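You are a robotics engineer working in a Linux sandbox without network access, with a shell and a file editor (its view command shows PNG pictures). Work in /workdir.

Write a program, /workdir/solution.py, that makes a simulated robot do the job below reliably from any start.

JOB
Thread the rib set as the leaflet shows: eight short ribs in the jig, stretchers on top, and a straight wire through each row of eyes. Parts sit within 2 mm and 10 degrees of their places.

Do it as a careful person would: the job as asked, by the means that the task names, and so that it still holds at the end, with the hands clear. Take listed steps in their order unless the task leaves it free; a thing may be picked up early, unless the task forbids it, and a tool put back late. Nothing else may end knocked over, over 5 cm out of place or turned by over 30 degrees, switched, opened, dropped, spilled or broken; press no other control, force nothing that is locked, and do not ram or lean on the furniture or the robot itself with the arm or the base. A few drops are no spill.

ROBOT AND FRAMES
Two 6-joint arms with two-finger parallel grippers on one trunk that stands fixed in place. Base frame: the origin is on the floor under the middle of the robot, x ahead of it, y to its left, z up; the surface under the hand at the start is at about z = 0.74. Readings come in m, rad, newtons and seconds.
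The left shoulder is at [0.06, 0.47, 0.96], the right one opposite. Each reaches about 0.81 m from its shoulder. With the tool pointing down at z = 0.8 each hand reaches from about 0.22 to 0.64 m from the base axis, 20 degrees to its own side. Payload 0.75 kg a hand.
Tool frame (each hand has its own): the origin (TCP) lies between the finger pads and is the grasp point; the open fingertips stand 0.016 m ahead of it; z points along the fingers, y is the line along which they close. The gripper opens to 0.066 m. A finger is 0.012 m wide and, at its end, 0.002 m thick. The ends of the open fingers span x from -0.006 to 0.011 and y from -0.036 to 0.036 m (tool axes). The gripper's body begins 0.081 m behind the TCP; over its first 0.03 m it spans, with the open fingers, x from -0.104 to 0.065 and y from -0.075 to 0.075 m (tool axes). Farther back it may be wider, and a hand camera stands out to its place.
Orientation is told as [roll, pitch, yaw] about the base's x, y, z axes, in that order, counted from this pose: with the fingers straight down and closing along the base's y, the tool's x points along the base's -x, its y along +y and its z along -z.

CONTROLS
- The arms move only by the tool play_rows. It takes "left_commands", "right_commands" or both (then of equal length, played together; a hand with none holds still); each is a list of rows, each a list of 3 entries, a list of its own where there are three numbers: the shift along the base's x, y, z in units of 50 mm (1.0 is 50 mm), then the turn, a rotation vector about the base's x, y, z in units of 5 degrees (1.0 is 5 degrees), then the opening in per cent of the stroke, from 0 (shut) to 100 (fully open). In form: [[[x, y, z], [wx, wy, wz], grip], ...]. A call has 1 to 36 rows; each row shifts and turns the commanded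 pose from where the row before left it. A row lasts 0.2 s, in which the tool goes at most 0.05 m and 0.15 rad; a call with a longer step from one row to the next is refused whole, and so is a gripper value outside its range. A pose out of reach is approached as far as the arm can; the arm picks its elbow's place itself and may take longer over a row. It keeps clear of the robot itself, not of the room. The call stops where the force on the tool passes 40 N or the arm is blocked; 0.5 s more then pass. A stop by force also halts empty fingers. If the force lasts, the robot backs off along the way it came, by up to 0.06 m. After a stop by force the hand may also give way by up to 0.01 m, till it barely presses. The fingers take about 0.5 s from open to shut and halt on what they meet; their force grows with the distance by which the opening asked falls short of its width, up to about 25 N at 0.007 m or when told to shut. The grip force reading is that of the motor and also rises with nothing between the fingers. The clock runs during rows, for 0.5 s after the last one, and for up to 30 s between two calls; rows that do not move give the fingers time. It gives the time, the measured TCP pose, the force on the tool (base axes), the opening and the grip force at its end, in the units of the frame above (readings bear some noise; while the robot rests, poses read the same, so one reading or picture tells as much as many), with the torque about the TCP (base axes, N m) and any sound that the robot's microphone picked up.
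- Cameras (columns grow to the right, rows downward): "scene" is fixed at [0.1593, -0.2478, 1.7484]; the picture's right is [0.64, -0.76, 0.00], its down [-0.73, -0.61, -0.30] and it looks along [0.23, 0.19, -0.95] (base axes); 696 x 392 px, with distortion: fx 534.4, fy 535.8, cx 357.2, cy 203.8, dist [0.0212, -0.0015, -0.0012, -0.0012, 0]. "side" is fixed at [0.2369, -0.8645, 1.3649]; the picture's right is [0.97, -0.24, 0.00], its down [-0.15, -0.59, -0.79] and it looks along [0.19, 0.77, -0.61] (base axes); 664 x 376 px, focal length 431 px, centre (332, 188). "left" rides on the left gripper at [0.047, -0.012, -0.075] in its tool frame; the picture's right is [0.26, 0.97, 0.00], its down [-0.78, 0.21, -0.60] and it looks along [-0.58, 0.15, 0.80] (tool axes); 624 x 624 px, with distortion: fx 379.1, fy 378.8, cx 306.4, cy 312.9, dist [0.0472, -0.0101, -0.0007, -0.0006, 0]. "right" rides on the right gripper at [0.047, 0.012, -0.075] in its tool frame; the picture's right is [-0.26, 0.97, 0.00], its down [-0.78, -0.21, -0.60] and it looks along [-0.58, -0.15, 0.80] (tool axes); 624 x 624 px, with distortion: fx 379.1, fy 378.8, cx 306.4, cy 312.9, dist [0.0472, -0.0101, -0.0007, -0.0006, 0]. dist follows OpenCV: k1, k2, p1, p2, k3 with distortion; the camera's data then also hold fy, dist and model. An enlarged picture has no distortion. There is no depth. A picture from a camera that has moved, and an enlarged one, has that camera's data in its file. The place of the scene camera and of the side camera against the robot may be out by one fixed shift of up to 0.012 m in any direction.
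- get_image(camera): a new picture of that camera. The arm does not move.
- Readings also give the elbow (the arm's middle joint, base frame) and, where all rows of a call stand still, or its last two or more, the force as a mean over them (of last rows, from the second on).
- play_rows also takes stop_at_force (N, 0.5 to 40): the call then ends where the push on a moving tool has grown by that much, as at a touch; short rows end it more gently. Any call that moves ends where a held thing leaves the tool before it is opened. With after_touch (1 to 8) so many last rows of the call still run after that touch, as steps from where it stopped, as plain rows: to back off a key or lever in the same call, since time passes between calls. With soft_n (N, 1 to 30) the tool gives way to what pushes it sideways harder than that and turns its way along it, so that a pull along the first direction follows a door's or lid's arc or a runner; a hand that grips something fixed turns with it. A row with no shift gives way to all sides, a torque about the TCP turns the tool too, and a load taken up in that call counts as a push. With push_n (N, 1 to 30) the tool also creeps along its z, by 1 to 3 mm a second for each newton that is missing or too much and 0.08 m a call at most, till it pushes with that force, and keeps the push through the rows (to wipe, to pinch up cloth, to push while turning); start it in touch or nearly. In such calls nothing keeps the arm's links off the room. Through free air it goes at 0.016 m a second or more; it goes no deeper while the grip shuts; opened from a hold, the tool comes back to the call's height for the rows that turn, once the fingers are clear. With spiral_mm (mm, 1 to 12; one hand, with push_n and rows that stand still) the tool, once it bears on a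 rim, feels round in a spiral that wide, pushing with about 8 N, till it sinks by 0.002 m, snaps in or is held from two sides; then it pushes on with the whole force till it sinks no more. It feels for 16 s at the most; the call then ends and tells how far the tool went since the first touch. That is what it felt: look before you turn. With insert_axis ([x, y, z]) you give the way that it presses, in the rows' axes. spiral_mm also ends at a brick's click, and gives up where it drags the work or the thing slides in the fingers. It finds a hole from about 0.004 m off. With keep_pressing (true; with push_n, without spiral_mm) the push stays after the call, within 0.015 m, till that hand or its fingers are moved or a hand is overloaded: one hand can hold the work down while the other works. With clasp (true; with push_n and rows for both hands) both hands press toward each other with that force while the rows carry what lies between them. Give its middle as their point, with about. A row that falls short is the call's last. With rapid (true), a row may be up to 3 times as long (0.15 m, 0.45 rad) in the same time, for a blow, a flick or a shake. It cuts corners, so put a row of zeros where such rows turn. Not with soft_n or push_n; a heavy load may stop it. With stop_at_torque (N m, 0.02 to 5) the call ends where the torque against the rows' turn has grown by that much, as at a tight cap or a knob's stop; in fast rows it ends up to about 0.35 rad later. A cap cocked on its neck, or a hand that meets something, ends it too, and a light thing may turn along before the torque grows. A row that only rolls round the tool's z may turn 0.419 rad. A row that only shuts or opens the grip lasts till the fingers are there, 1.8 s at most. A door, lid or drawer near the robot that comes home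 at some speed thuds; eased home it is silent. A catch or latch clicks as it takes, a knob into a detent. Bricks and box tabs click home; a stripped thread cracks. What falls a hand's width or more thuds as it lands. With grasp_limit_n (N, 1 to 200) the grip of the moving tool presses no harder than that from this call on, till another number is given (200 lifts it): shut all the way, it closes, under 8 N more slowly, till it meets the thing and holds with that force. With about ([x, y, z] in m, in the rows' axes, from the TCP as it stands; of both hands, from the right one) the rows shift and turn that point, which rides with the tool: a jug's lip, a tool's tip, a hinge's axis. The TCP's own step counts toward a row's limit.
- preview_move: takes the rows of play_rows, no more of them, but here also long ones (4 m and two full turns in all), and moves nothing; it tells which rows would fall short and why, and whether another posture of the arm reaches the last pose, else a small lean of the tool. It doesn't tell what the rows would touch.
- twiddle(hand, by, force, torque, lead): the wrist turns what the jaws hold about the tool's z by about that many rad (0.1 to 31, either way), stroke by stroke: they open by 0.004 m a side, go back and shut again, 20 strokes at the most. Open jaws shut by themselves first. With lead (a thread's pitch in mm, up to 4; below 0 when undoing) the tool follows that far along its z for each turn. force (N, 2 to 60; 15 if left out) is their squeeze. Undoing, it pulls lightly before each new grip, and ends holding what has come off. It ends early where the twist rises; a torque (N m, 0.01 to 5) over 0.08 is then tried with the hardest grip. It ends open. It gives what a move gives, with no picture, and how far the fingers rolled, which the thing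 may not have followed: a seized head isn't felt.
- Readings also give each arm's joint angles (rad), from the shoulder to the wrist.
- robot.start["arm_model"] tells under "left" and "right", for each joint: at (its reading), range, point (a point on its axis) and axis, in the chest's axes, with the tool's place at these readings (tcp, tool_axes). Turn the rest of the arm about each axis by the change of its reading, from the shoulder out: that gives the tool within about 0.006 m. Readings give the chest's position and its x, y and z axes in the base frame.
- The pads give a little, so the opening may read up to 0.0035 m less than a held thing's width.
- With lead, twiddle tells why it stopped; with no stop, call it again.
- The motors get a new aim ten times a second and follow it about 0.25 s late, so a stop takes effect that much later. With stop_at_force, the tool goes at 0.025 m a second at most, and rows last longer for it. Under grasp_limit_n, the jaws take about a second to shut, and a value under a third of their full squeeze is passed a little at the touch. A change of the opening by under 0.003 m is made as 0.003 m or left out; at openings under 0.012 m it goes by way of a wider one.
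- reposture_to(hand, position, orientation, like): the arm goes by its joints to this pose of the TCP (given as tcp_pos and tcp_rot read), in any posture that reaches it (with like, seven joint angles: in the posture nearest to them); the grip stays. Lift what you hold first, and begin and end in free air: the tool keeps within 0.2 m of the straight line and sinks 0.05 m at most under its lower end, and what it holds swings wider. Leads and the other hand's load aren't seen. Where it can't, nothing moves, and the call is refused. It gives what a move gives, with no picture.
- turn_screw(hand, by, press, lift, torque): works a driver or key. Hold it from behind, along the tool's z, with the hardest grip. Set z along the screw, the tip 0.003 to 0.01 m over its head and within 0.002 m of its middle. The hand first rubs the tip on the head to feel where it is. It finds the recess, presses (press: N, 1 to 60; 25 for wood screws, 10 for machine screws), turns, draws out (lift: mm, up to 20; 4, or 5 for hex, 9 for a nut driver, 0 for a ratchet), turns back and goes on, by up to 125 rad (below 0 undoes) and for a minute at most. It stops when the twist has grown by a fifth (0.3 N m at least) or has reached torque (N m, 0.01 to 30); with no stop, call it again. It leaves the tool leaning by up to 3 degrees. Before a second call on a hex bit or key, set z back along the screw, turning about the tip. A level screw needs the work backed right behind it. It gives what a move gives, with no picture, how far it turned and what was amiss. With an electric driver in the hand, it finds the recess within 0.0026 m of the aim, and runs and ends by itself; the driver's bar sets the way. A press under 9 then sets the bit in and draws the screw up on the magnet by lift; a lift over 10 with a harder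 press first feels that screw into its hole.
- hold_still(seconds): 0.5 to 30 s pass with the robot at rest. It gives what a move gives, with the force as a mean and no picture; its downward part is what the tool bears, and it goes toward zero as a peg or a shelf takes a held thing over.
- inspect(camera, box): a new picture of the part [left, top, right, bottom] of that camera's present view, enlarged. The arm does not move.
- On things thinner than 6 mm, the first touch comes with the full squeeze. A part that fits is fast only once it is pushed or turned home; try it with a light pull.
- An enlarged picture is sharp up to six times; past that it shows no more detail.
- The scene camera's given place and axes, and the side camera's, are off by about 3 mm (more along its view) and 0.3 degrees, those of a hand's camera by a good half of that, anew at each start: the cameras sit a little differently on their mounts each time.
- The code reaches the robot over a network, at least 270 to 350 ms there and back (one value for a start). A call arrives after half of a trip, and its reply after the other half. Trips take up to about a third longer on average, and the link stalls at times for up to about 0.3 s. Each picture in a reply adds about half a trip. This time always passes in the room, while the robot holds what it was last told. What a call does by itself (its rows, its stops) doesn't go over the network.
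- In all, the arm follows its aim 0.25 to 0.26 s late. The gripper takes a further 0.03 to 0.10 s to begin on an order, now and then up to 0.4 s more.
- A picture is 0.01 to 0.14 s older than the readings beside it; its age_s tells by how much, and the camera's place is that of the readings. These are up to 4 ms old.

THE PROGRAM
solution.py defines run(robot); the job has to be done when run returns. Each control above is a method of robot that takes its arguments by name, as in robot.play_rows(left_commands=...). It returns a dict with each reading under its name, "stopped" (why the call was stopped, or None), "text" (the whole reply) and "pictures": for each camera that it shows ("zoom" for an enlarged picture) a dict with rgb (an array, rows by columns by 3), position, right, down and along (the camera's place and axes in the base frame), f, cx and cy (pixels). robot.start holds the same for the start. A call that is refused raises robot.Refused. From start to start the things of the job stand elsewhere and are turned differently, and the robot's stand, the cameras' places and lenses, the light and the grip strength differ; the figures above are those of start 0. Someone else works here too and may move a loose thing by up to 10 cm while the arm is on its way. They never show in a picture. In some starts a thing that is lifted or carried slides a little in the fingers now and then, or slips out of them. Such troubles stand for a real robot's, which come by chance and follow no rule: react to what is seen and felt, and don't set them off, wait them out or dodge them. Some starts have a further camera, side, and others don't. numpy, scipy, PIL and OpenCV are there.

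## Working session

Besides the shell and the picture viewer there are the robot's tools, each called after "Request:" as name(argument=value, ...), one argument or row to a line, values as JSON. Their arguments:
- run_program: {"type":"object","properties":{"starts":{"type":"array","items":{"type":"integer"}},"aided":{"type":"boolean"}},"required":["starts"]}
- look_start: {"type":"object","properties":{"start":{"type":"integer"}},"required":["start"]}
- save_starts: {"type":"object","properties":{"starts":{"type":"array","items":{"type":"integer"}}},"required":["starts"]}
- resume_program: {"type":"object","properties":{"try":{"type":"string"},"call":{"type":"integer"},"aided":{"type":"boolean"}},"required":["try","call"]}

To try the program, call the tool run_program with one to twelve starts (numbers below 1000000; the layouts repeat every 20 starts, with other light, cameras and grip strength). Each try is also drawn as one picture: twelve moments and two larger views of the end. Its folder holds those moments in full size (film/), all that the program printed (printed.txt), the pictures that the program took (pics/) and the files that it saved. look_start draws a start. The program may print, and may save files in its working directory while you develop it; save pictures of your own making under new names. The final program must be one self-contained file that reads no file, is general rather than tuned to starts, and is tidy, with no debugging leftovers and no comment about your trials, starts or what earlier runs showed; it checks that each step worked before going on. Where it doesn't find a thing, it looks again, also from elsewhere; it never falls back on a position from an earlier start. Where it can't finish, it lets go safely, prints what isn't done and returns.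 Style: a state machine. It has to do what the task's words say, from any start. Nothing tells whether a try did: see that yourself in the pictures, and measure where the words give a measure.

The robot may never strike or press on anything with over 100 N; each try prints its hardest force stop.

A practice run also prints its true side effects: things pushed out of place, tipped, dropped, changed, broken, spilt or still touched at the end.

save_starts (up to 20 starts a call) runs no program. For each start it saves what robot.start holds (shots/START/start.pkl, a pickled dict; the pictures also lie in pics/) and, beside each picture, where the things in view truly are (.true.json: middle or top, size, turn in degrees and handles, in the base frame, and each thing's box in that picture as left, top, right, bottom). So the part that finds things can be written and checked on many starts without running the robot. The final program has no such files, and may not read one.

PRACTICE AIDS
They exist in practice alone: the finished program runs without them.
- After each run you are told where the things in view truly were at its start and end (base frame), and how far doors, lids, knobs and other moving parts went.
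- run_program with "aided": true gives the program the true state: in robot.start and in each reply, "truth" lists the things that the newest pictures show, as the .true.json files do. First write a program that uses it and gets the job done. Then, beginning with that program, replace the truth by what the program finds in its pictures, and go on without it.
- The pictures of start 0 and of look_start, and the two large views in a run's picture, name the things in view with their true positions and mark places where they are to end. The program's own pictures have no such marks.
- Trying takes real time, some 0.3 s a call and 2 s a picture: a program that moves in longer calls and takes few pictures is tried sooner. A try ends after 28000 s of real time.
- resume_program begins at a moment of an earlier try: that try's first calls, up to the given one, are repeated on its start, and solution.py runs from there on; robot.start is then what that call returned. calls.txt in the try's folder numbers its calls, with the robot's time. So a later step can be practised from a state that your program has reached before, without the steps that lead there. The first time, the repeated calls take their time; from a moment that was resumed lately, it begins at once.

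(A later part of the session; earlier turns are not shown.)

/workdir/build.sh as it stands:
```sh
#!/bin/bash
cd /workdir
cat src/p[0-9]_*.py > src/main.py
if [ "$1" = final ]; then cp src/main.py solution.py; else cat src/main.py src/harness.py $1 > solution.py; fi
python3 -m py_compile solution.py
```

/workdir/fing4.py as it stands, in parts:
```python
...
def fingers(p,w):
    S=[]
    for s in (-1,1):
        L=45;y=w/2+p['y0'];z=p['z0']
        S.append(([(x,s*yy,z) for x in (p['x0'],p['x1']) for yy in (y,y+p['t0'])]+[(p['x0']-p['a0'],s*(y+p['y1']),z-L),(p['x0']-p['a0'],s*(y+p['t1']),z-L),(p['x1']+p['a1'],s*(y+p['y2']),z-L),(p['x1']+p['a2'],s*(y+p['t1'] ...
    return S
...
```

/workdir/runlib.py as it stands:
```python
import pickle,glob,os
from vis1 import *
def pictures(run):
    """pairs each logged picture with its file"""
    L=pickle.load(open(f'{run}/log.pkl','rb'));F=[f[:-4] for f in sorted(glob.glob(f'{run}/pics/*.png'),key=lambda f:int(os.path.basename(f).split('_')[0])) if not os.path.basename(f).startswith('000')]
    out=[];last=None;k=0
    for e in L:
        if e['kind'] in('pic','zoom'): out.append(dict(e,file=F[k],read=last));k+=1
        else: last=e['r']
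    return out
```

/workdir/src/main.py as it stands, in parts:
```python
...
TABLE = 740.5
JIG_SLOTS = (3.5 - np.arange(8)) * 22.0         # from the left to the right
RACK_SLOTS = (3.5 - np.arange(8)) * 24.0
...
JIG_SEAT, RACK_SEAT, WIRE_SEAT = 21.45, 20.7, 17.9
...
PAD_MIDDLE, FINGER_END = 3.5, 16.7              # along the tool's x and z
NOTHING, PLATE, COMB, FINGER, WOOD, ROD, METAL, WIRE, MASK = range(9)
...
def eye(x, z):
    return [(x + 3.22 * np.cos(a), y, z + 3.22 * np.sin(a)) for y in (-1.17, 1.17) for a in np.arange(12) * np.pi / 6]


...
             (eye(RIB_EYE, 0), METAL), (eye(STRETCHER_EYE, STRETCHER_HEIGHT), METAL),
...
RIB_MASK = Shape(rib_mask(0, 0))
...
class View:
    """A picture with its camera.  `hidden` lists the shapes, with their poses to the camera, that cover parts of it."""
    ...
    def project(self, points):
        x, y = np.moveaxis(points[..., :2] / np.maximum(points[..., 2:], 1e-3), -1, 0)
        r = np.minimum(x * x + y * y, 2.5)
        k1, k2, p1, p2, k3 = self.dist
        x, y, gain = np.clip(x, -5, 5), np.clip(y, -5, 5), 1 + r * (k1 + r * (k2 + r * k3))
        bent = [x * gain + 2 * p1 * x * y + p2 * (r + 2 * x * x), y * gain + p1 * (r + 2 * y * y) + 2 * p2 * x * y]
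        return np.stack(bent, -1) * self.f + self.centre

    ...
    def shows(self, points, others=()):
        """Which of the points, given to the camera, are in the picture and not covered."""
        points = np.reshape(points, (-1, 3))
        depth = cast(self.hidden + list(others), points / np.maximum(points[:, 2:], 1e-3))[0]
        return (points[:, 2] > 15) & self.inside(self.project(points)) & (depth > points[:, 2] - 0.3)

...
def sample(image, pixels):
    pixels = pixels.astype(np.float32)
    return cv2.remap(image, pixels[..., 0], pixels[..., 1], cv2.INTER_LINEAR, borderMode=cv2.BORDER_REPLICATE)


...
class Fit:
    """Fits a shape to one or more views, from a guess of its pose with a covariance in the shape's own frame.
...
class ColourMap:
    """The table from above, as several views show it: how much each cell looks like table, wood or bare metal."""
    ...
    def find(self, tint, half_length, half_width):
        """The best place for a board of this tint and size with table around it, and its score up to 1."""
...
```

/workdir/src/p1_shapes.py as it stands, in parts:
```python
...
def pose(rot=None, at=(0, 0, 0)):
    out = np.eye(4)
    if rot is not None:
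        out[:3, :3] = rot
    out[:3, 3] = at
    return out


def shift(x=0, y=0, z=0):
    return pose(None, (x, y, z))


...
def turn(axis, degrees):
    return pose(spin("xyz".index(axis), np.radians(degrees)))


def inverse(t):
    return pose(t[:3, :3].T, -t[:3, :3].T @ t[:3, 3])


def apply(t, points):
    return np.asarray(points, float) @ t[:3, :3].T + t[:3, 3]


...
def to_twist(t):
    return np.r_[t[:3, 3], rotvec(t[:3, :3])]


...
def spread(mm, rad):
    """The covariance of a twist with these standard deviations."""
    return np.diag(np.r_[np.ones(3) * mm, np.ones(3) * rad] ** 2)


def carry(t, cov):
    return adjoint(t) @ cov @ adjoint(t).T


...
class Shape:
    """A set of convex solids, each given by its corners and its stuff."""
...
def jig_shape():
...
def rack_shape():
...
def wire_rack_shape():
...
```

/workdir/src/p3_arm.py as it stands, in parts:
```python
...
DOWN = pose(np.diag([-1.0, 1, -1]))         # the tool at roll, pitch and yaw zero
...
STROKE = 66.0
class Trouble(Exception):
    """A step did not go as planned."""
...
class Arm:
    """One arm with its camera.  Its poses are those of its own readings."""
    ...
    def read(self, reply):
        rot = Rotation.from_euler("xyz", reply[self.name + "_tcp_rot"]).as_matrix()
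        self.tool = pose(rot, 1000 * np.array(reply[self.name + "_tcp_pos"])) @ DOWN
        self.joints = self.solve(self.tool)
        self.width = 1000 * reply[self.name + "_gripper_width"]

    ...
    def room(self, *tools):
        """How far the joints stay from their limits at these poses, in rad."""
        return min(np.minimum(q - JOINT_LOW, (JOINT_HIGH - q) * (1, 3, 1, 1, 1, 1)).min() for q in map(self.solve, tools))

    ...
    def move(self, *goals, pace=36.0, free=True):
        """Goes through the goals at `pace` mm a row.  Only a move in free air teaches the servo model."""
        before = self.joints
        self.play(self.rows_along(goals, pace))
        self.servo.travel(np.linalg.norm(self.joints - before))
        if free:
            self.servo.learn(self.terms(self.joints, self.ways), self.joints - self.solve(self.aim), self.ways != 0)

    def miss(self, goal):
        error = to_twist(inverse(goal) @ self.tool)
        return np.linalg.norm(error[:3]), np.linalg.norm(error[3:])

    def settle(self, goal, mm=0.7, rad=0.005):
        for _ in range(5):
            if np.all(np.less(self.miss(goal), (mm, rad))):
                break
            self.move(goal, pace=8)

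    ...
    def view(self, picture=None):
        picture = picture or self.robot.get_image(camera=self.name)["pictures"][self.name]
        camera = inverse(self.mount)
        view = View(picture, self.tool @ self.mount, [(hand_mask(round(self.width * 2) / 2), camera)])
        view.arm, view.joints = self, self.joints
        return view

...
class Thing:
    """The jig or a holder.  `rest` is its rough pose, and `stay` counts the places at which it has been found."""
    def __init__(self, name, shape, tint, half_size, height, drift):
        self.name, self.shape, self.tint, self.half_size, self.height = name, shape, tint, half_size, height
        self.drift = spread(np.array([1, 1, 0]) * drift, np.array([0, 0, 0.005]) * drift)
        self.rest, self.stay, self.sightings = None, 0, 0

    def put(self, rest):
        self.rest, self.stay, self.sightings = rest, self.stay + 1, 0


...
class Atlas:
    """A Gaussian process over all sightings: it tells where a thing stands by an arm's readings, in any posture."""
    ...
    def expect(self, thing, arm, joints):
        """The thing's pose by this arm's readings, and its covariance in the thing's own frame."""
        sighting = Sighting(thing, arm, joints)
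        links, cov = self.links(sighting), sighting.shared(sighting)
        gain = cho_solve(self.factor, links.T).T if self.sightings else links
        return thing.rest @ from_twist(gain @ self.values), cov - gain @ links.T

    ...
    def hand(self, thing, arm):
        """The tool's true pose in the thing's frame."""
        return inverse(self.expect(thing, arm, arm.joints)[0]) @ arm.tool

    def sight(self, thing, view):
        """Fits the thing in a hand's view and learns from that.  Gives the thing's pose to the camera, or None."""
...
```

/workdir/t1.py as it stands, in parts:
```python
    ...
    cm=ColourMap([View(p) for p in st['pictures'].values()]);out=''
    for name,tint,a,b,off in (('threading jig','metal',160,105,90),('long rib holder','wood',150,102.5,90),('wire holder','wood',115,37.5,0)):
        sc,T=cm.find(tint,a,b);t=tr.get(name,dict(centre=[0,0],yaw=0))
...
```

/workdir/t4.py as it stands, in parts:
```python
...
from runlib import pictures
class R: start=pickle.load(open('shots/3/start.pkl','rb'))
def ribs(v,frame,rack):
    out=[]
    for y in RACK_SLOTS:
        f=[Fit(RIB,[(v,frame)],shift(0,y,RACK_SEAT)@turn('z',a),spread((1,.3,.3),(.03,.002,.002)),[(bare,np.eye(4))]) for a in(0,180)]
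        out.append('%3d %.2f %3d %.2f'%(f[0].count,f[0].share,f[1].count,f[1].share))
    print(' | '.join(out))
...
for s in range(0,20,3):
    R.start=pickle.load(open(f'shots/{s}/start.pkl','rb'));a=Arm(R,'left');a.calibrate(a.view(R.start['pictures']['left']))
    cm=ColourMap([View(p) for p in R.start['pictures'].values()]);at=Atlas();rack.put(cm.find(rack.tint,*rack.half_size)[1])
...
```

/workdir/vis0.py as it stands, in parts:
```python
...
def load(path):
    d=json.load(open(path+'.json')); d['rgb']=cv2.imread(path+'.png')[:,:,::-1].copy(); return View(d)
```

```bash
cd /workdir/src && cat > p4_job.py <<'EOF'


# -------------------------------------------------------------------------------------------------------- the parts

class Part:
    """A rib or a wire.  It lies at `place` in the frame of `thing`, or a hand holds it at `in_tool`."""

    def __init__(self, thing, place):
        self.thing, self.place, self.in_tool = thing, place, None
        self.doubt = spread((1.5, 0.5, 0.4), (0.04, 0.003, 0.003))

    @staticmethod
    def grip(x, lean, roll=0):
        """The tool's pose on a part, with the camera toward the part's -x and the wrist leaning that way."""
        return shift(x) @ turn("x", roll) @ turn("y", -lean) @ DOWN @ shift(-PAD_MIDDLE, 0, 6 - FINGER_END)

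    def pinched(self, in_tool):
        """Where the closing fingers bring a part that lies between them."""
        foot = -in_tool[:3, :3].T @ (in_tool[:3, 3] - (PAD_MIDDLE, 0, FINGER_END - 6))
        along, at = in_tool[:3, 0] * (1, 0, 1), apply(in_tool, (foot[0], 0, 0)) * (1, 0, 1)
        along /= np.linalg.norm(along)
        up = in_tool[:3, 2] * (1, float(foot[0] > 0), 1)
        side = np.cross(up, along) / np.linalg.norm(np.cross(up, along))
        return pose(np.c_[along, side, np.cross(along, side)], at - foot[0] * along)


class Rib(Part):
    name, shape, mask, marks, least_width = "rib", RIB, RIB_MASK, Edges, 0.6

    @classmethod
    def laying_grip(cls, lean):
        """Takes rod and stretcher together, which keeps the rib upright and its near end in the camera's view."""
        return cls.grip(-70 + 0.25 * lean, lean)


def jig_seat(slot):
    return shift(0, JIG_SLOTS[slot], JIG_SEAT)


def standout(view, frame, start, end):
    """How far the tone along a line differs from that on both sides of it, or nan if too little of the line shows."""
    points = apply(frame, np.linspace(start, end, 30)[:, None] + [(0, 0, 0), (0, -11, 0), (0, 11, 0)])
    shown = view.shows(points).reshape(-1, 3)
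    tones = sample(view.tone, view.project(points))
    difference = np.where(shown[:, 1:], np.linalg.norm(tones[:, 1:] - tones[:, :1], axis=2), np.inf).min(1)
    usable = shown[:, 0] & shown[:, 1:].any(1)
    return np.median(difference[usable]) if usable.sum() > 7 else np.nan


# ---------------------------------------------------------------------------------------------------------- the job

class Job:
    """The state machine.  Each state is a method that does one step, checks it and returns the next state."""

    CRUISE = TABLE + 75         # the tool's height between places

    def __init__(self, robot):
        self.robot, self.atlas = robot, Atlas()
        self.left, self.right = self.arms = Arm(robot, "left"), Arm(robot, "right")
        self.jig = Thing("jig", jig_shape(), "metal", (160, 105), 32, 0.02)
        self.rack = Thing("rib holder", rack_shape(), "wood", (150, 102.5), 30, 0.08)
        self.wire_rack = Thing("wire holder", wire_rack_shape(), "wood", (115, 37.5), 20, 0.08)
        self.things = self.jig, self.rack, self.wire_rack
        self.ribs, self.filled = [], [False] * 8
        self.part = self.slot = self.route = None

    def run(self):
        state = self.calibrate
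        while state:
            try:
                state = state()
            except Trouble as trouble:
                print(trouble)
                state = None

    # ------------------------------------------------------------------------------------------------------ moving

    def other(self, arm):
        return self.left if arm is self.right else self.right

    def travel(self, arm, *goals):
        """Rises to cruising height, crosses to above the first goal and goes down through the goals."""
        rise, drop = (self.CRUISE - tool[2, 3] for tool in (arm.tool, goals[0]))
        arm.move(*[shift(z=rise) @ arm.tool] * int(rise > 10), *[shift(z=drop) @ goals[0]] * int(drop > 10), *goals)

    def park(self, arm):
        spot = shift(290, 470 * arm.side, 960) @ DOWN
        if arm.miss(spot)[0] > 30:
            self.travel(arm, spot)

    def visit(self, arm, thing, *poses):
        """Sends the other arm aside and this one through poses that are given in a thing's frame."""
        self.park(self.other(arm))
        self.travel(arm, *[self.atlas.goal(thing, arm, relative) for relative in poses])

    def ease(self, arm, thing, relative):
        """How comfortably an arm holds a pose in a thing's frame; below zero it can't."""
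        return min(arm.room(thing.rest @ relative), 0.4)

    # ----------------------------------------------------------------------------------------------------- looking

    def look_from(self, thing, poses):
        """Takes a view, with open fingers, from the pose in the thing's frame that a free arm holds most easily."""
        arm, relative = max(itertools.product([arm for arm in self.arms if arm.load is None], poses),
                            key=lambda pair: self.ease(pair[0], thing, pair[1]))
        arm.opening = STROKE
        self.visit(arm, thing, relative)
        return arm.view()

    def locate(self, thing, view):
        frame = self.atlas.sight(thing, view)
        if frame is None:
            raise Trouble(f"the {thing.name} is not where it was")
        return frame

    def fit_part(self, part, view, frame):
        """Corrects a lying part's place from a view that shows its thing at `frame`."""
        fit = Fit(part.shape, [(view, frame)], part.place, part.doubt, [(part.thing.bare, np.eye(4))], part.marks)
        if fit.count < 15 or fit.share < 0.45:
            raise Trouble(f"the {part.name} is not where it was")
        part.place = fit.pose

    # ------------------------------------------------------------------------------------------------------ states

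    def calibrate(self):
        pictures = self.robot.start.get("pictures") or {}
        self.views = []
        for arm in self.arms:
            if arm.width < STROKE - 1:
                arm.grip(STROKE)
            picture = pictures.get(arm.name) or self.robot.get_image(camera=arm.name)["pictures"][arm.name]
            if not arm.calibrate(arm.view(picture)):
                raise Trouble("no fingers")
            self.views.append(arm.view(picture))
        self.views += [View(picture) for name, picture in pictures.items() if name in ("scene", "side")]
        return self.survey

    def survey(self):
        colours = ColourMap(self.views)
        for thing in self.things:
            thing.put(colours.find(thing.tint, *thing.half_size)[1])
        for view in self.views[:2]:
            for thing in self.things:
                self.atlas.sight(thing, view)
        view = self.look_from(self.rack, [turn("z", side) @ shift(-110, 0, 130) @ DOWN for side in (-90, 90)])
        frame = self.locate(self.rack, view)
        for y in RACK_SLOTS:
            seat = shift(0, y, RACK_SEAT)
            if standout(view, frame @ seat, (-80, 0, 0), (80, 0, 0)) > 0.15:
                near, far = (standout(view, frame @ seat, (15 * way, 0, 6), (80 * way, 0, 6)) for way in (-1, 1))
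                self.ribs.append(Rib(self.rack, seat @ turn("z", 0 if near > far else 180)))
        return self.choose

    def routes(self, rib, slot):
        """The ways to bring a rib to a slot, each as its cost and the arms with their grips in turn."""
        leans = range(-20, 36, 5)
        layers = [(self.ease(arm, self.jig, jig_seat(slot) @ grip), abs(lean - 5) / 400, arm, grip)
                  for arm in self.arms for lean in leans for grip in [Rib.laying_grip(lean)]]
        for ease, cost, arm, grip in layers:
            least = min(ease, self.ease(arm, rib.thing, rib.place @ grip))
            if least > 0.1:
                yield cost - least, [(arm, grip)]
        for taker in self.arms:
            giver, grip = self.other(taker), Rib.laying_grip(25)
            for x, lean in itertools.product((70, 50), (0, -15, 10)):
                first = Rib.grip(x, lean)
                least = min(self.ease(giver, rib.thing, rib.place @ first), self.ease(taker, self.jig, jig_seat(slot) @ grip))
                if least > 0.1:
                    yield 1 - least + (70 - x + lean) / 400, [(giver, first), (taker, grip)]

    def choose(self):
        """Shares the ribs out among the empty slots, and takes up the leftmost slot."""
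        slots = [slot for slot in range(8) if not self.filled[slot]]
        if not slots:
            return self.finish
        best = [[min(self.routes(rib, slot), key=lambda route: route[0], default=(100, None)) for rib in self.ribs]
                for slot in slots]
        chosen = linear_sum_assignment([[cost for cost, _ in row] for row in best])[1][0]
        self.slot, self.part, self.route = slots[0], self.ribs[chosen], best[0][chosen][1]
        if self.route is None:
            raise Trouble("no way")
        return self.take_rib

    def take(self, arm, part, grip):
        thing = part.thing
        arm.opening = STROKE
        self.visit(arm, thing, part.place @ grip @ shift(z=-55))
        view = arm.view()
        self.fit_part(part, view, self.locate(thing, view))
        arm.grip(15)
        self.close_on(arm, part, grip)
        arm.move(shift(z=12) @ arm.tool, pace=8, free=False)

    def close_on(self, arm, part, grip):
        goal = self.atlas.goal(part.thing, arm, part.place @ grip)
        arm.move(goal @ shift(z=-14), goal, pace=14)
        arm.settle(goal, 0.8, 0.008)
        view = arm.view()
        self.atlas.sight(part.thing, view)
        self.fit_part(part, view, inverse(view.place) @ self.atlas.expect(part.thing, arm, arm.joints)[0])
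        arm.settle(self.atlas.goal(part.thing, arm, part.place @ grip), 1.0, 0.01)
        arm.grip(0)
        if arm.width < part.least_width:
            raise Trouble(f"the fingers missed the {part.name}")
        arm.load, part.in_tool = part, part.pinched(inverse(self.atlas.hand(part.thing, arm)) @ part.place)

    def take_rib(self):
        self.take(self.route[0][0], self.part, self.route[0][1])
        self.ribs.remove(self.part)
        return self.pass_rib if len(self.route) > 1 else self.lay_rib

    def pass_rib(self):
        (giver, _), (taker, grip), rib = *self.route, self.part
        meeting = inverse(self.jig.rest) @ shift(380, 0, TABLE + 95) @ turn("z", 90 * giver.side)
        self.visit(giver, self.jig, meeting @ inverse(rib.in_tool))
        rib.thing, rib.place = self.jig, self.atlas.hand(self.jig, giver) @ rib.in_tool
        rib.doubt = spread(2.5, (0.04, 0.015, 0.015))
        taker.opening = STROKE
        self.travel(taker, self.atlas.goal(self.jig, taker, rib.place @ grip @ shift(z=-50)))
        view = taker.view()
        view.hidden.append((RIB_MASK, inverse(view.place) @ self.atlas.expect(self.jig, taker, taker.joints)[0] @ rib.place))
        self.atlas.sight(self.jig, view)
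        view.hidden.pop()
        self.fit_part(rib, view, inverse(view.place) @ self.atlas.expect(self.jig, taker, taker.joints)[0])
        rib.doubt = spread(1, (0.04, 0.006, 0.006))
        taker.grip(15)
        self.close_on(taker, rib, grip)
        giver.load = None
        giver.grip(20)
        giver.move(giver.tool @ shift(z=-40))
        self.route = self.route[1:]
        return self.lay_rib

    def inspect_load(self, arm):
        """Sights the jig past the held part, and checks how the part sits in the fingers."""
        part, view, camera = arm.load, arm.view(), inverse(arm.mount)
        at_pads = inverse(part.in_tool) @ shift(PAD_MIDDLE, 0, FINGER_END - 6)
        fit = Fit(part.shape, [(view, camera)], part.in_tool, carry(at_pads, spread((1, 0.3, 1), (0.03, 0.01, 0.004))),
                  kind=part.marks)
        if fit.share < 0.3:
            raise Trouble("rib not seen in hand")
        part.in_tool = fit.pose
        view.hidden.append((part.mask, camera @ part.in_tool))
        self.locate(self.jig, view)

    def lay_rib(self):
        arm, rib, seat = self.route[0][0], self.part, jig_seat(self.slot)

        def above(height):
            return self.atlas.goal(self.jig, arm, shift(z=height) @ seat @ inverse(rib.in_tool))

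        self.visit(arm, self.jig, shift(z=22) @ seat @ inverse(rib.in_tool))
        self.inspect_load(arm)
        arm.move(above(13), pace=8)
        arm.settle(above(13), 0.6, 0.004)
        arm.move(above(-0.3), pace=3, free=False)
        self.inspect_load(arm)
        arm.load = None
        arm.grip(14)
        arm.move(shift(z=15) @ arm.tool, pace=10)
        rib.thing, rib.place, rib.doubt = self.jig, seat, spread(1.2, (0.1, 0.01, 0.01))
        return self.check_rib

    def check_rib(self):
        arm, rib = self.route[0][0], self.part
        arm.opening = STROKE
        self.visit(arm, self.jig, shift(-10, 0, 70) @ rib.place @ self.route[0][1])
        view = arm.view()
        self.fit_part(rib, view, self.locate(self.jig, view))
        self.filled[self.slot] = True
        return self.choose

    def finish(self):
        for x, side in ((135, 90), (-115, 90)):
            self.locate(self.jig, self.look_from(self.jig, [shift(x) @ turn("z", s) @ shift(-70, 0, 75) @ turn("y", -l) @ DOWN for s in (90, -90) for l in (0, 20)]))
        for arm in self.arms:
            self.park(arm)


def run(robot):
    Job(robot).run()
EOF
python3 - <<'EOF'
s=open('p3_arm.py').read()
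s=s.replace('''        self.drift = spread(np''','''        self.bare = Shape([(corners, stuff) for corners, _, stuff in shape.solids if stuff != MASK])
        self.drift = spread(np''')
open('p3_arm.py','w').write(s)
EOF
cat > harness.py <<'EOF'


# ===================================================================== DEVELOPMENT HARNESS (not in the final program)
import pickle as _pk, time as _tm, sys as _sys, traceback as _tb
np.set_printoptions(precision=2, suppress=True, linewidth=200)
class _H:
    calls=[]; n=0; t=0; f=None; overlays=True
def _log(*a):
    if _H.f is None: _H.f=open('log.txt','w')
    print('%4d %6.1f'%(_H.n,_H.t),*a,file=_H.f,flush=True)
def _tw(x): return '['+' '.join('%.2f'%v for v in x[:3])+' |'+' '.join('%.1f'%(v*1e3) for v in x[3:])+']'
class _Spy:
    def __init__(s,robot): s._r=robot; s.start=robot.start; s.Refused=robot.Refused
    def __getattr__(s,name):
        fn=getattr(s._r,name)
        def call(**k):
            _H.n+=1
            r=fn(**k); _H.t=r.get('time',_H.t)
            _H.calls.append((name,k,{a:(b if a!='pictures' else {c:{x:y for x,y in p.items() if x!='rgb'} for c,p in b.items()}) for a,b in r.items()}))
            if name=='play_rows':
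                h='left' if 'left_commands' in k else 'right'; rows=k[h+'_commands']
                snd=[l for l in r['text'].split('\n') if any(w in l.lower() for w in('sound','heard','thud','click'))]
                _log('  rows',h[0],len(rows),'w %.1f'%(r[h+'_gripper_width']*1e3),'ff',r[h+'_finger_force'],'F',r[h+'_contact_force'],r['stopped'] or '',*snd)
            return r
        return call
def _wrap(cls,name,after):
    orig=getattr(cls,name)
    def f(self,*a,**k):
        r=orig(self,*a,**k); after(self,r,*a,**k); return r
    f.__name__=name; setattr(cls,name,f)
def _tag(self,r,*a,**k): self.n=_H.n; self.fits=[]
_wrap(View,'__init__',_tag)
def _overlay(view):
    im=np.clip(255*(view.rgb/255.)**.7,0,255).astype(np.uint8)
    for j,f in enumerate(view.fits):
        n=0
        for part,frame in f.found:
            w=f.weights[n:n+len(part)];n+=len(part)
            if part.view is view:
                for (u,v),ww in zip(view.project(apply(frame@f.pose,part.points)),w): cv2.circle(im,(int(u*16),int(v*16)),14,((0,255,0) if len(f.shape.solids)>8 else (0,200,255)) if ww>.3 else (255,0,0),-1,cv2.LINE_AA,4)
    cv2.imwrite('o%04d_%s.jpg'%(view.n,view.arm.name[0] if view.arm else 's'),im[:,:,::-1],[cv2.IMWRITE_JPEG_QUALITY,88])
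def _fit(self,r,shape,sights,guess,cov,others=(),kind=None):
    names={id(v):k for k,v in globals().items() if isinstance(v,Shape)}
    x=to_twist(inverse(guess)@self.pose)
    _log('  fit',names.get(id(shape),len(shape.solids)),'n',self.count,'share %.2f weak %.2f'%(self.share,self.weakest),_tw(x),'sd',_tw(np.sqrt(np.diag(self.cov))) if self.count else '')
    if self.count and _H.overlays:
        for v,_ in sights: v.fits.append(self); _overlay(v)
_wrap(Fit,'__init__',_fit)
_wrap(Arm,'move',lambda s,r,*g,**k:_log('  move',s.name[0],'at',np.round(s.tool[:3,3]),'miss',_tw(to_twist(inverse(g[-1])@s.tool)),'q',s.joints))
_wrap(Atlas,'sight',lambda s,r,t,v:_log('  sight',t.name,'ok' if r is not None else 'FAILED'))
def _sl(*a):
    r=_standout(*a); _log('  standout',np.round(a[2]),'%.2f'%r); return r
_standout=standout; standout=_sl
def _load(s,r,arm):
    p=arm.load; h=s.atlas.hand(s.jig,arm)@p.in_tool
    _log('  load in jig', apply(h,[(-115,0,0),(135,0,0)]).ravel(),'roll %.1f'%np.degrees(h[2,1]))
_wrap(Job,'inspect_load',_load)
_wrap(Job,'fit_part',lambda s,r,p,*a,**k:_log('  part',p.name,apply(p.place,[(-115,0,0),(135,0,0)]).ravel(),'roll %.1f'%np.degrees(p.place[2,1])))
def _state(name):
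    orig=getattr(Job,name)
    def f(self):
        _log('STATE',name,'slot',self.slot,[(a.name[0],np.round(g[0,3]),np.round(np.degrees(np.arcsin(g[0,2])))) for a,g in (self.route or [])],'real %.0f'%(_tm.time()-_H.t0)); return orig(self)
    f.__name__=name; setattr(Job,name,f)
import inspect as _in
for _n,_f in list(vars(Job).items()):
    if _in.isfunction(_f) and list(_in.signature(_f).parameters)==['self'] and _n not in('run',): _state(_n)
_print=print
def print(*a,**k):
    _print(*a,**k)
    if 'file' not in k: _log('PRINT',*a)
def _main(robot): Job(robot).run()
def run(robot):
    _H.t0=_tm.time(); _H.calls=[]; _H.n=0; _H.f=None
    try: _main(_Spy(robot))
    except Exception:
        _log(_tb.format_exc()); _print(_tb.format_exc()[-900:])
    _pk.dump(({k:v for k,v in robot.start.items() if k!='pictures'},_H.calls),open('calls.pkl','wb'))
    _print('calls',_H.n,'time',_H.t,'real %.0f'%(_tm.time()-_H.t0))
EOF
cd /workdir; ./build.sh; cat > t5.py <<'EOF'
from dv import *
from runlib import pictures
class R: start=pickle.load(open('shots/3/start.pkl','rb'))
for s in range(20):
    R.start=pickle.load(open(f'shots/{s}/start.pkl','rb'));j=Job(R);j.calibrate()
    cm=ColourMap(j.views)
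    for t in j.things: t.put(cm.find(t.tint,*t.half_size)[1])
    o=[j.atlas.sight(t,v) is not None for v in j.views[:2] for t in j.things]
    j.ribs=[Rib(j.rack,shift(0,y,RACK_SEAT)@turn('z',180*(k in(2,5)))) for k,y in enumerate(RACK_SLOTS)];out='';t0=time.time()
    for k in range(8):
        try: j.choose()
        except Trouble as e: out+=' NONE';break
        out+=' %d:'%(3.5-j.part.place[1,3]/24+.01)+''.join('%s%d'%(a.name[0],round(np.degrees(np.arcsin(g[0,2])))) for a,g in j.route);j.ribs.remove(j.part);j.filled[k]=True
    print(s,np.round(j.jig.rest[:2,3]),''.join('01'[x] for x in o),out,round(time.time()-t0,1))
EOF
python3 t5.py
```

```text
0 [ 418. -120.] 110111  3:l15 4:l35 0:l-15r25 5:l-15r25 1:l-15r25 7:r20 2:l-15r25 6:r35 0.7
1 [406. -20.] 110101  0:l-5 1:l0 3:l0 4:l5 6:l5 5:l10 7:l35 2:l35 0.7
2 [514.  44.] 010101  2:l-20 5:l-15 0:l5 1:l5 4:l10 3:l10 7:l20 6:l35 0.7
3 [418.  36.] 010111  4:l0 2:l-10 0:l-5 5:l-10 1:l-5 3:l0 6:l5 7:l10 0.7
4 [414. -76.] 110111  2:l-5 3:l5 6:l15 7:l30 0:l35 1:l-15r25 4:l-15r25 5:l-15r25 0.7
5 [458.  24.] 010101  2:l-15 4:l5 1:l0 0:l0 6:l5 3:l5 7:l15 5:l20 0.8
6 [ 458. -112.] 110101  4:l20 6:l35 3:l0r25 5:l-15r25 1:l0r25 2:l-15r25 0:l-15r25 7:r35 0.7
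7 [458.  24.] 100101  2:l-15 4:l5 1:l0 3:l0 0:l0 6:l10 7:l15 5:l20 0.7
8 [482.  48.] 110101  2:l-15 5:l-15 0:l0 1:l0 3:l0 4:l0 6:l5 7:l10 0.8
9 [402. -24.] 010111  1:l0 3:l0 2:l-10 4:l5 5:l5 7:l15 6:l30 0:l-15r25 0.8
10 [466. -20.] 110110  5:l-5 0:l0 3:l5 7:l15 6:l20 4:l35 1:l-15r25 2:l0r25 0.7
11 [458. -60.] 110111  1:l5 4:l5 6:l15 7:l30 3:l35 0:l-15r25 2:l0r25 5:l-15r25 0.7
12 [ 398. -116.] 010111  2:l5 4:l20 1:l30 5:l-15r25 0:l-15r25 3:l-15r25 7:r15 6:r35 0.8
13 [410.  -4.] 010111  4:l5 2:l-5 5:l5 3:l0 1:l0 6:l10 7:l20 0:l35 0.8
14 [ 398. -116.] 010101  2:l5 4:l20 1:l30 5:l-15r25 0:l-15r25 3:l-15r25 7:r15 6:r35 0.7
15 [454. -16.] 110101  2:l-15 5:l-5 3:l5 4:l5 6:l15 7:l25 0:l35 1:l-15r25 0.7
16 [406. -20.] 010101  1:l0 5:l0 2:l-10 3:l0 4:l5 7:l15 6:l35 0:l-15r25 0.7
17 [ 402. -112.] 010111  2:l5 4:l20 3:l30 5:l-15r25 0:l-15r25 1:l-15r25 7:r35 6:r35 0.7
18 [402.  32.] 010111  1:l-5 0:l-5 6:l5 4:l0 2:l-10 7:l5 3:l0 5:l5 0.7
19 [462.  40.] 010101  5:l-15 2:l-15 0:l0 1:l0 3:l0 4:l5 7:l10 6:l15 0.7
```

```bash
cd /workdir && ls && ls src runs && wc -l src/*.py && cat build.sh && cat src/p1_shapes.py
```

```text
__pycache__
an1.py
an2.py
an3.py
an4.py
an5.py
an6.py
ba0.py
ba1.py
build.sh
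devlib.py
dv.py
e1.py
e2.py
err1.py
fing.py
fing2.py
fing3.py
fing4.py
fing5.py
fing6.py
hold1.py
hold2.py
hold3.py
jig2.py
kin0.py
kin1.py
models.py
mont.py
pics
plot.py
runlib.py
runs
shapefit.py
shots
solution.py
src
start0
t1.py
t2.py
t3.py
t4.py
t5.py
tmp
vis0.py
vis1.py
vis2.py
wh1.py
runs:
002_start0
003_start0
004_start3

src:
harness.py
main.py
p1_shapes.py
p2_vision.py
p3_arm.py
p4_job.py
    78 src/harness.py
  1046 src/main.py
   207 src/p1_shapes.py
   268 src/p2_vision.py
   290 src/p3_arm.py
   281 src/p4_job.py
  2170 total
#!/bin/bash
cd /workdir
cat src/p[0-9]_*.py > src/main.py
if [ "$1" = final ]; then cp src/main.py solution.py; else cat src/main.py src/harness.py $1 > solution.py; fi
python3 -m py_compile solution.py
"""Threads the rib set: eight ribs into the jig, then a wire through each row of eyes.

Lengths are in mm and poses are 4 x 4 matrices.  The hand cameras fit edge models of the jig, the holders and the
parts; from these fits the program learns how far each arm's readings lie from the truth, and from its own moves how
far each arm trails its command.  The class Job at the end is the state machine.
"""
import functools
import itertools

import cv2
import numpy as np
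from scipy.linalg import block_diag, cho_factor, cho_solve, eigh
from scipy.ndimage import gaussian_filter1d
from scipy.optimize import linear_sum_assignment
from scipy.spatial import ConvexHull
from scipy.spatial.transform import Rotation


# ---------------------------------------------------------------------------------------------------------- poses

def pose(rot=None, at=(0, 0, 0)):
    out = np.eye(4)
    if rot is not None:
        out[:3, :3] = rot
    out[:3, 3] = at
    return out


def shift(x=0, y=0, z=0):
    return pose(None, (x, y, z))


def spin(axis, rad):
    """The rotation about the axis 0, 1 or 2."""
    out, a, b = np.eye(3), (axis + 1) % 3, (axis + 2) % 3
    out[a, a] = out[b, b] = np.cos(rad)
    out[b, a], out[a, b] = np.sin(rad), -np.sin(rad)
    return out


def turn(axis, degrees):
    return pose(spin("xyz".index(axis), np.radians(degrees)))


def inverse(t):
    return pose(t[:3, :3].T, -t[:3, :3].T @ t[:3, 3])


def apply(t, points):
    return np.asarray(points, float) @ t[:3, :3].T + t[:3, 3]


def rotvec(rot):
    return Rotation.from_matrix(rot).as_rotvec()


def from_twist(x):
    return pose(Rotation.from_rotvec(x[3:]).as_matrix(), x[:3])


def to_twist(t):
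    return np.r_[t[:3, 3], rotvec(t[:3, :3])]


def adjoint(t):
    """Carries a small twist from a pose's own frame to the frame that it is given in."""
    out = block_diag(t[:3, :3], t[:3, :3])
    out[:3, 3:] = np.cross(t[:3, 3], t[:3, :3].T).T
    return out


def spread(mm, rad):
    """The covariance of a twist with these standard deviations."""
    return np.diag(np.r_[np.ones(3) * mm, np.ones(3) * rad] ** 2)


def carry(t, cov):
    return adjoint(t) @ cov @ adjoint(t).T


def heading(t):
    return np.degrees(np.arctan2(t[1, 0], t[0, 0]))


def on_table(t):
    """The nearest pose that stands flat on the table."""
    return shift(t[0, 3], t[1, 3], TABLE) @ turn("z", heading(t))


# --------------------------------------------------------------------------------------------------------- shapes
# The jig and the holders have their origin on the table under their middle, and x along the parts that they hold.
# A rib has its origin on the rod's axis at the joint, x toward the top eye and z toward the stretcher.

TABLE = 740.5
JIG_SLOTS = (3.5 - np.arange(8)) * 22.0         # from the left to the right
RACK_SLOTS = (3.5 - np.arange(8)) * 24.0
WIRE_SLOTS = (18.0, -18.0)
JIG_SEAT, RACK_SEAT, WIRE_SEAT = 21.45, 20.7, 17.9
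COMBS = ((135.0, 26.46), (-115.0, 32.0))        # x and top of the comb for the top eyes and for the stretcher eyes
COMB_END, GROOVE_DEPTH = 96.0, 5.75
RIB_TIP, RIB_EYE, STRETCHER_EYE, STRETCHER_HEIGHT = -144.8, 135.0, -115.3, 5.45
WIRE_END, WIRE_RADIUS = 110.0, 0.6
PAD_MIDDLE, FINGER_END = 3.5, 16.7              # along the tool's x and z

NOTHING, PLATE, COMB, FINGER, WOOD, ROD, METAL, WIRE, MASK = range(9)


class Shape:
    """A set of convex solids, each given by its corners and its stuff."""

    def __init__(self, solids):
        self.solids, edges = [], []
        for corners, stuff in solids:
            corners = np.asarray(corners, float)
            planes = ConvexHull(corners).equations
            planes = planes[np.unique(np.round(planes, 4) + 0.0, axis=0, return_index=True)[1]]
            touching = np.abs(corners @ planes[:, :3].T + planes[:, 3]) < 1e-4
            for a, b in itertools.combinations(range(len(planes)), 2):
                both = corners[touching[:, a] & touching[:, b]]
                if len(both) > 1 and stuff != MASK:
                    along = both @ np.cross(planes[a, :3], planes[b, :3])
                    edges.append((both[along.argmin()], both[along.argmax()]))
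            self.solids.append((corners, planes, stuff))
        self.edges = np.array(edges)


def block(x0, x1, y0, y1, z0, z1, lead=0, cut=(0, 0, 0, 0)):
    """The corners of a box whose four sides are cut back by `cut` over the top `lead` of its height."""
    layers = [(z0, (0, 0, 0, 0)), (z1, cut)] + [(z1 - lead, (0, 0, 0, 0))] * (lead > 0)
    return [(x, y, z) for z, (a, b, c, d) in layers for x in (x0 + a, x1 - b) for y in (y0 + c, y1 - d)]


def rod(x0, x1, z, radius):
    angles = (np.arange(8) + 0.5) * np.pi / 4
    return [(x, 1.03 * radius * np.cos(a), z + 1.03 * radius * np.sin(a)) for x in (x0, x1) for a in angles]


def eye(x, z):
    return [(x + 3.22 * np.cos(a), y, z + 3.22 * np.sin(a)) for y in (-1.17, 1.17) for a in np.arange(12) * np.pi / 6]


def teeth(slots, half_slot, half_length):
    """The stretches of a rail that its slots leave standing."""
    slots = np.sort(slots)
    return list(zip(np.r_[-half_length, slots + half_slot], np.r_[slots - half_slot, half_length]))


def rib_mask(y, z, way=1):
    """Covers a rib in a slot, so that its holder is fitted alike with and without it."""
    parts = block(RIB_TIP, 138.3, -1.9, 1.9, -2, 3.3), block(-119, 6, -1.9, 1.9, 2, 8.8)
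    return [(np.array(part) * (way, 1, 1) + (0, y, z), MASK) for part in parts]


def jig_shape():
    solids = [(block(-159.8, 159.8, -104.9, 104.9, 0, 5.4), PLATE),
              (block(-154, -145.25, -COMB_END, COMB_END, 5.4, 26.46, 4, (0, 3, 0, 0)), COMB)]
    for x, top in COMBS:
        solids.append((block(x - 11, x + 11, -COMB_END, COMB_END, 5.4, 17.5), COMB))
        for a, b in teeth(JIG_SLOTS, 1.79, COMB_END):
            solids += [(block(x - 11, x - 0.87, a, b, 17.5, top, 4, (0, 2.2, 2.47, 2.47)), COMB),
                       (block(x + 0.87, x + 11, a, b, 17.5, top, 4, (2.2, 0, 2.47, 2.47)), COMB),
                       (block(x - 0.87, x + 0.87, a, b, 17.5, top - GROOVE_DEPTH), COMB)]
        solids += [(block(x - 11, x - 5, y - 1.79, y + 1.79, 17.5, 19.9), COMB) for y in JIG_SLOTS]
    solids += [(block(138.47, 146, y - 1.79, y + 1.79, 17.5, 26.46, 4, (3, 0, 0, 0)), COMB) for y in JIG_SLOTS]
    return Shape(solids + [part for y in JIG_SLOTS for part in rib_mask(y, JIG_SEAT)])


def rack_shape():
    solids = [(block(-150, 150, -102.5, 102.5, 0, 7.8), WOOD)]
    for x in (-90, 90):
        solids.append((block(x - 5, x + 5, -94, 94, 7.8, 19.2), WOOD))
        solids += [(block(x - 5, x + 5, a, b, 19.2, 28.1, 1.2, (0, 0, 0.85, 0.85)), WOOD)
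                   for a, b in teeth(RACK_SLOTS, 1.8, 94)]
    return Shape(solids + [part for y in RACK_SLOTS for way in (1, -1) for part in rib_mask(y, RACK_SEAT, way)])


def wire_rack_shape():
    solids = [(block(-115, 115, -37.5, 37.5, 0, 7.6), WOOD)]
    for x in (-70, 70):
        solids.append((block(x - 4, x + 4, -28, 28, 7.6, 17.2), WOOD))
        solids += [(block(x - 4, x + 4, a, b, 17.2, 19.7, 1.3, (0, 0, 1.1, 1.1)), WOOD)
                   for a, b in teeth(WIRE_SLOTS, 1, 28)]
    return Shape(solids + [(block(-WIRE_END, WIRE_END, y - 1, y + 1, 17.2, 18.8), MASK) for y in WIRE_SLOTS])


def finger_solids(width, stuff, margin=0.0):
    outline = [(x, y, FINGER_END + margin) for x in (-1.42 - margin, 8.52 + margin) for y in (-margin, 1.74 + margin)]
    outline += [(x, y, -28.3) for x in (-17.4 - margin, 17.25 + margin) for y in (4.6 - margin, 21.9 + margin)]
    return [([(x, side * (width / 2 + y), z) for x, y, z in outline], stuff) for side in (-1, 1)]


def knuckle_solids(width):
    outline = ((17, -26), (23.5, -38), (26.5, -48), (26.5, -70), (-28, -70), (-17, -26))
    return [([(x, side * (width / 2 + y), z) for x, z in outline for y in ((16 - z) * 0.085, 34)], MASK)
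            for side in (-1, 1)]


@functools.lru_cache(None)
def hand_mask(width):
    return Shape(finger_solids(width, MASK, 0.7) + knuckle_solids(width))


RIB = Shape([(rod(-141, 132.1, 0, 1.5), ROD), (rod(-112.4, -5.85, STRETCHER_HEIGHT, 1.27), ROD),
             (eye(RIB_EYE, 0), METAL), (eye(STRETCHER_EYE, STRETCHER_HEIGHT), METAL),
             (rod(RIB_TIP, -141, 0, 1.45), METAL), (block(-5.85, 5.63, -1.64, 1.64, -1.85, 7.63), METAL)])
RIB_MASK = Shape(rib_mask(0, 0))
WIRE_MASK = Shape([(block(-WIRE_END, WIRE_END, -1, 1, -0.7, 0.9), MASK)])
```

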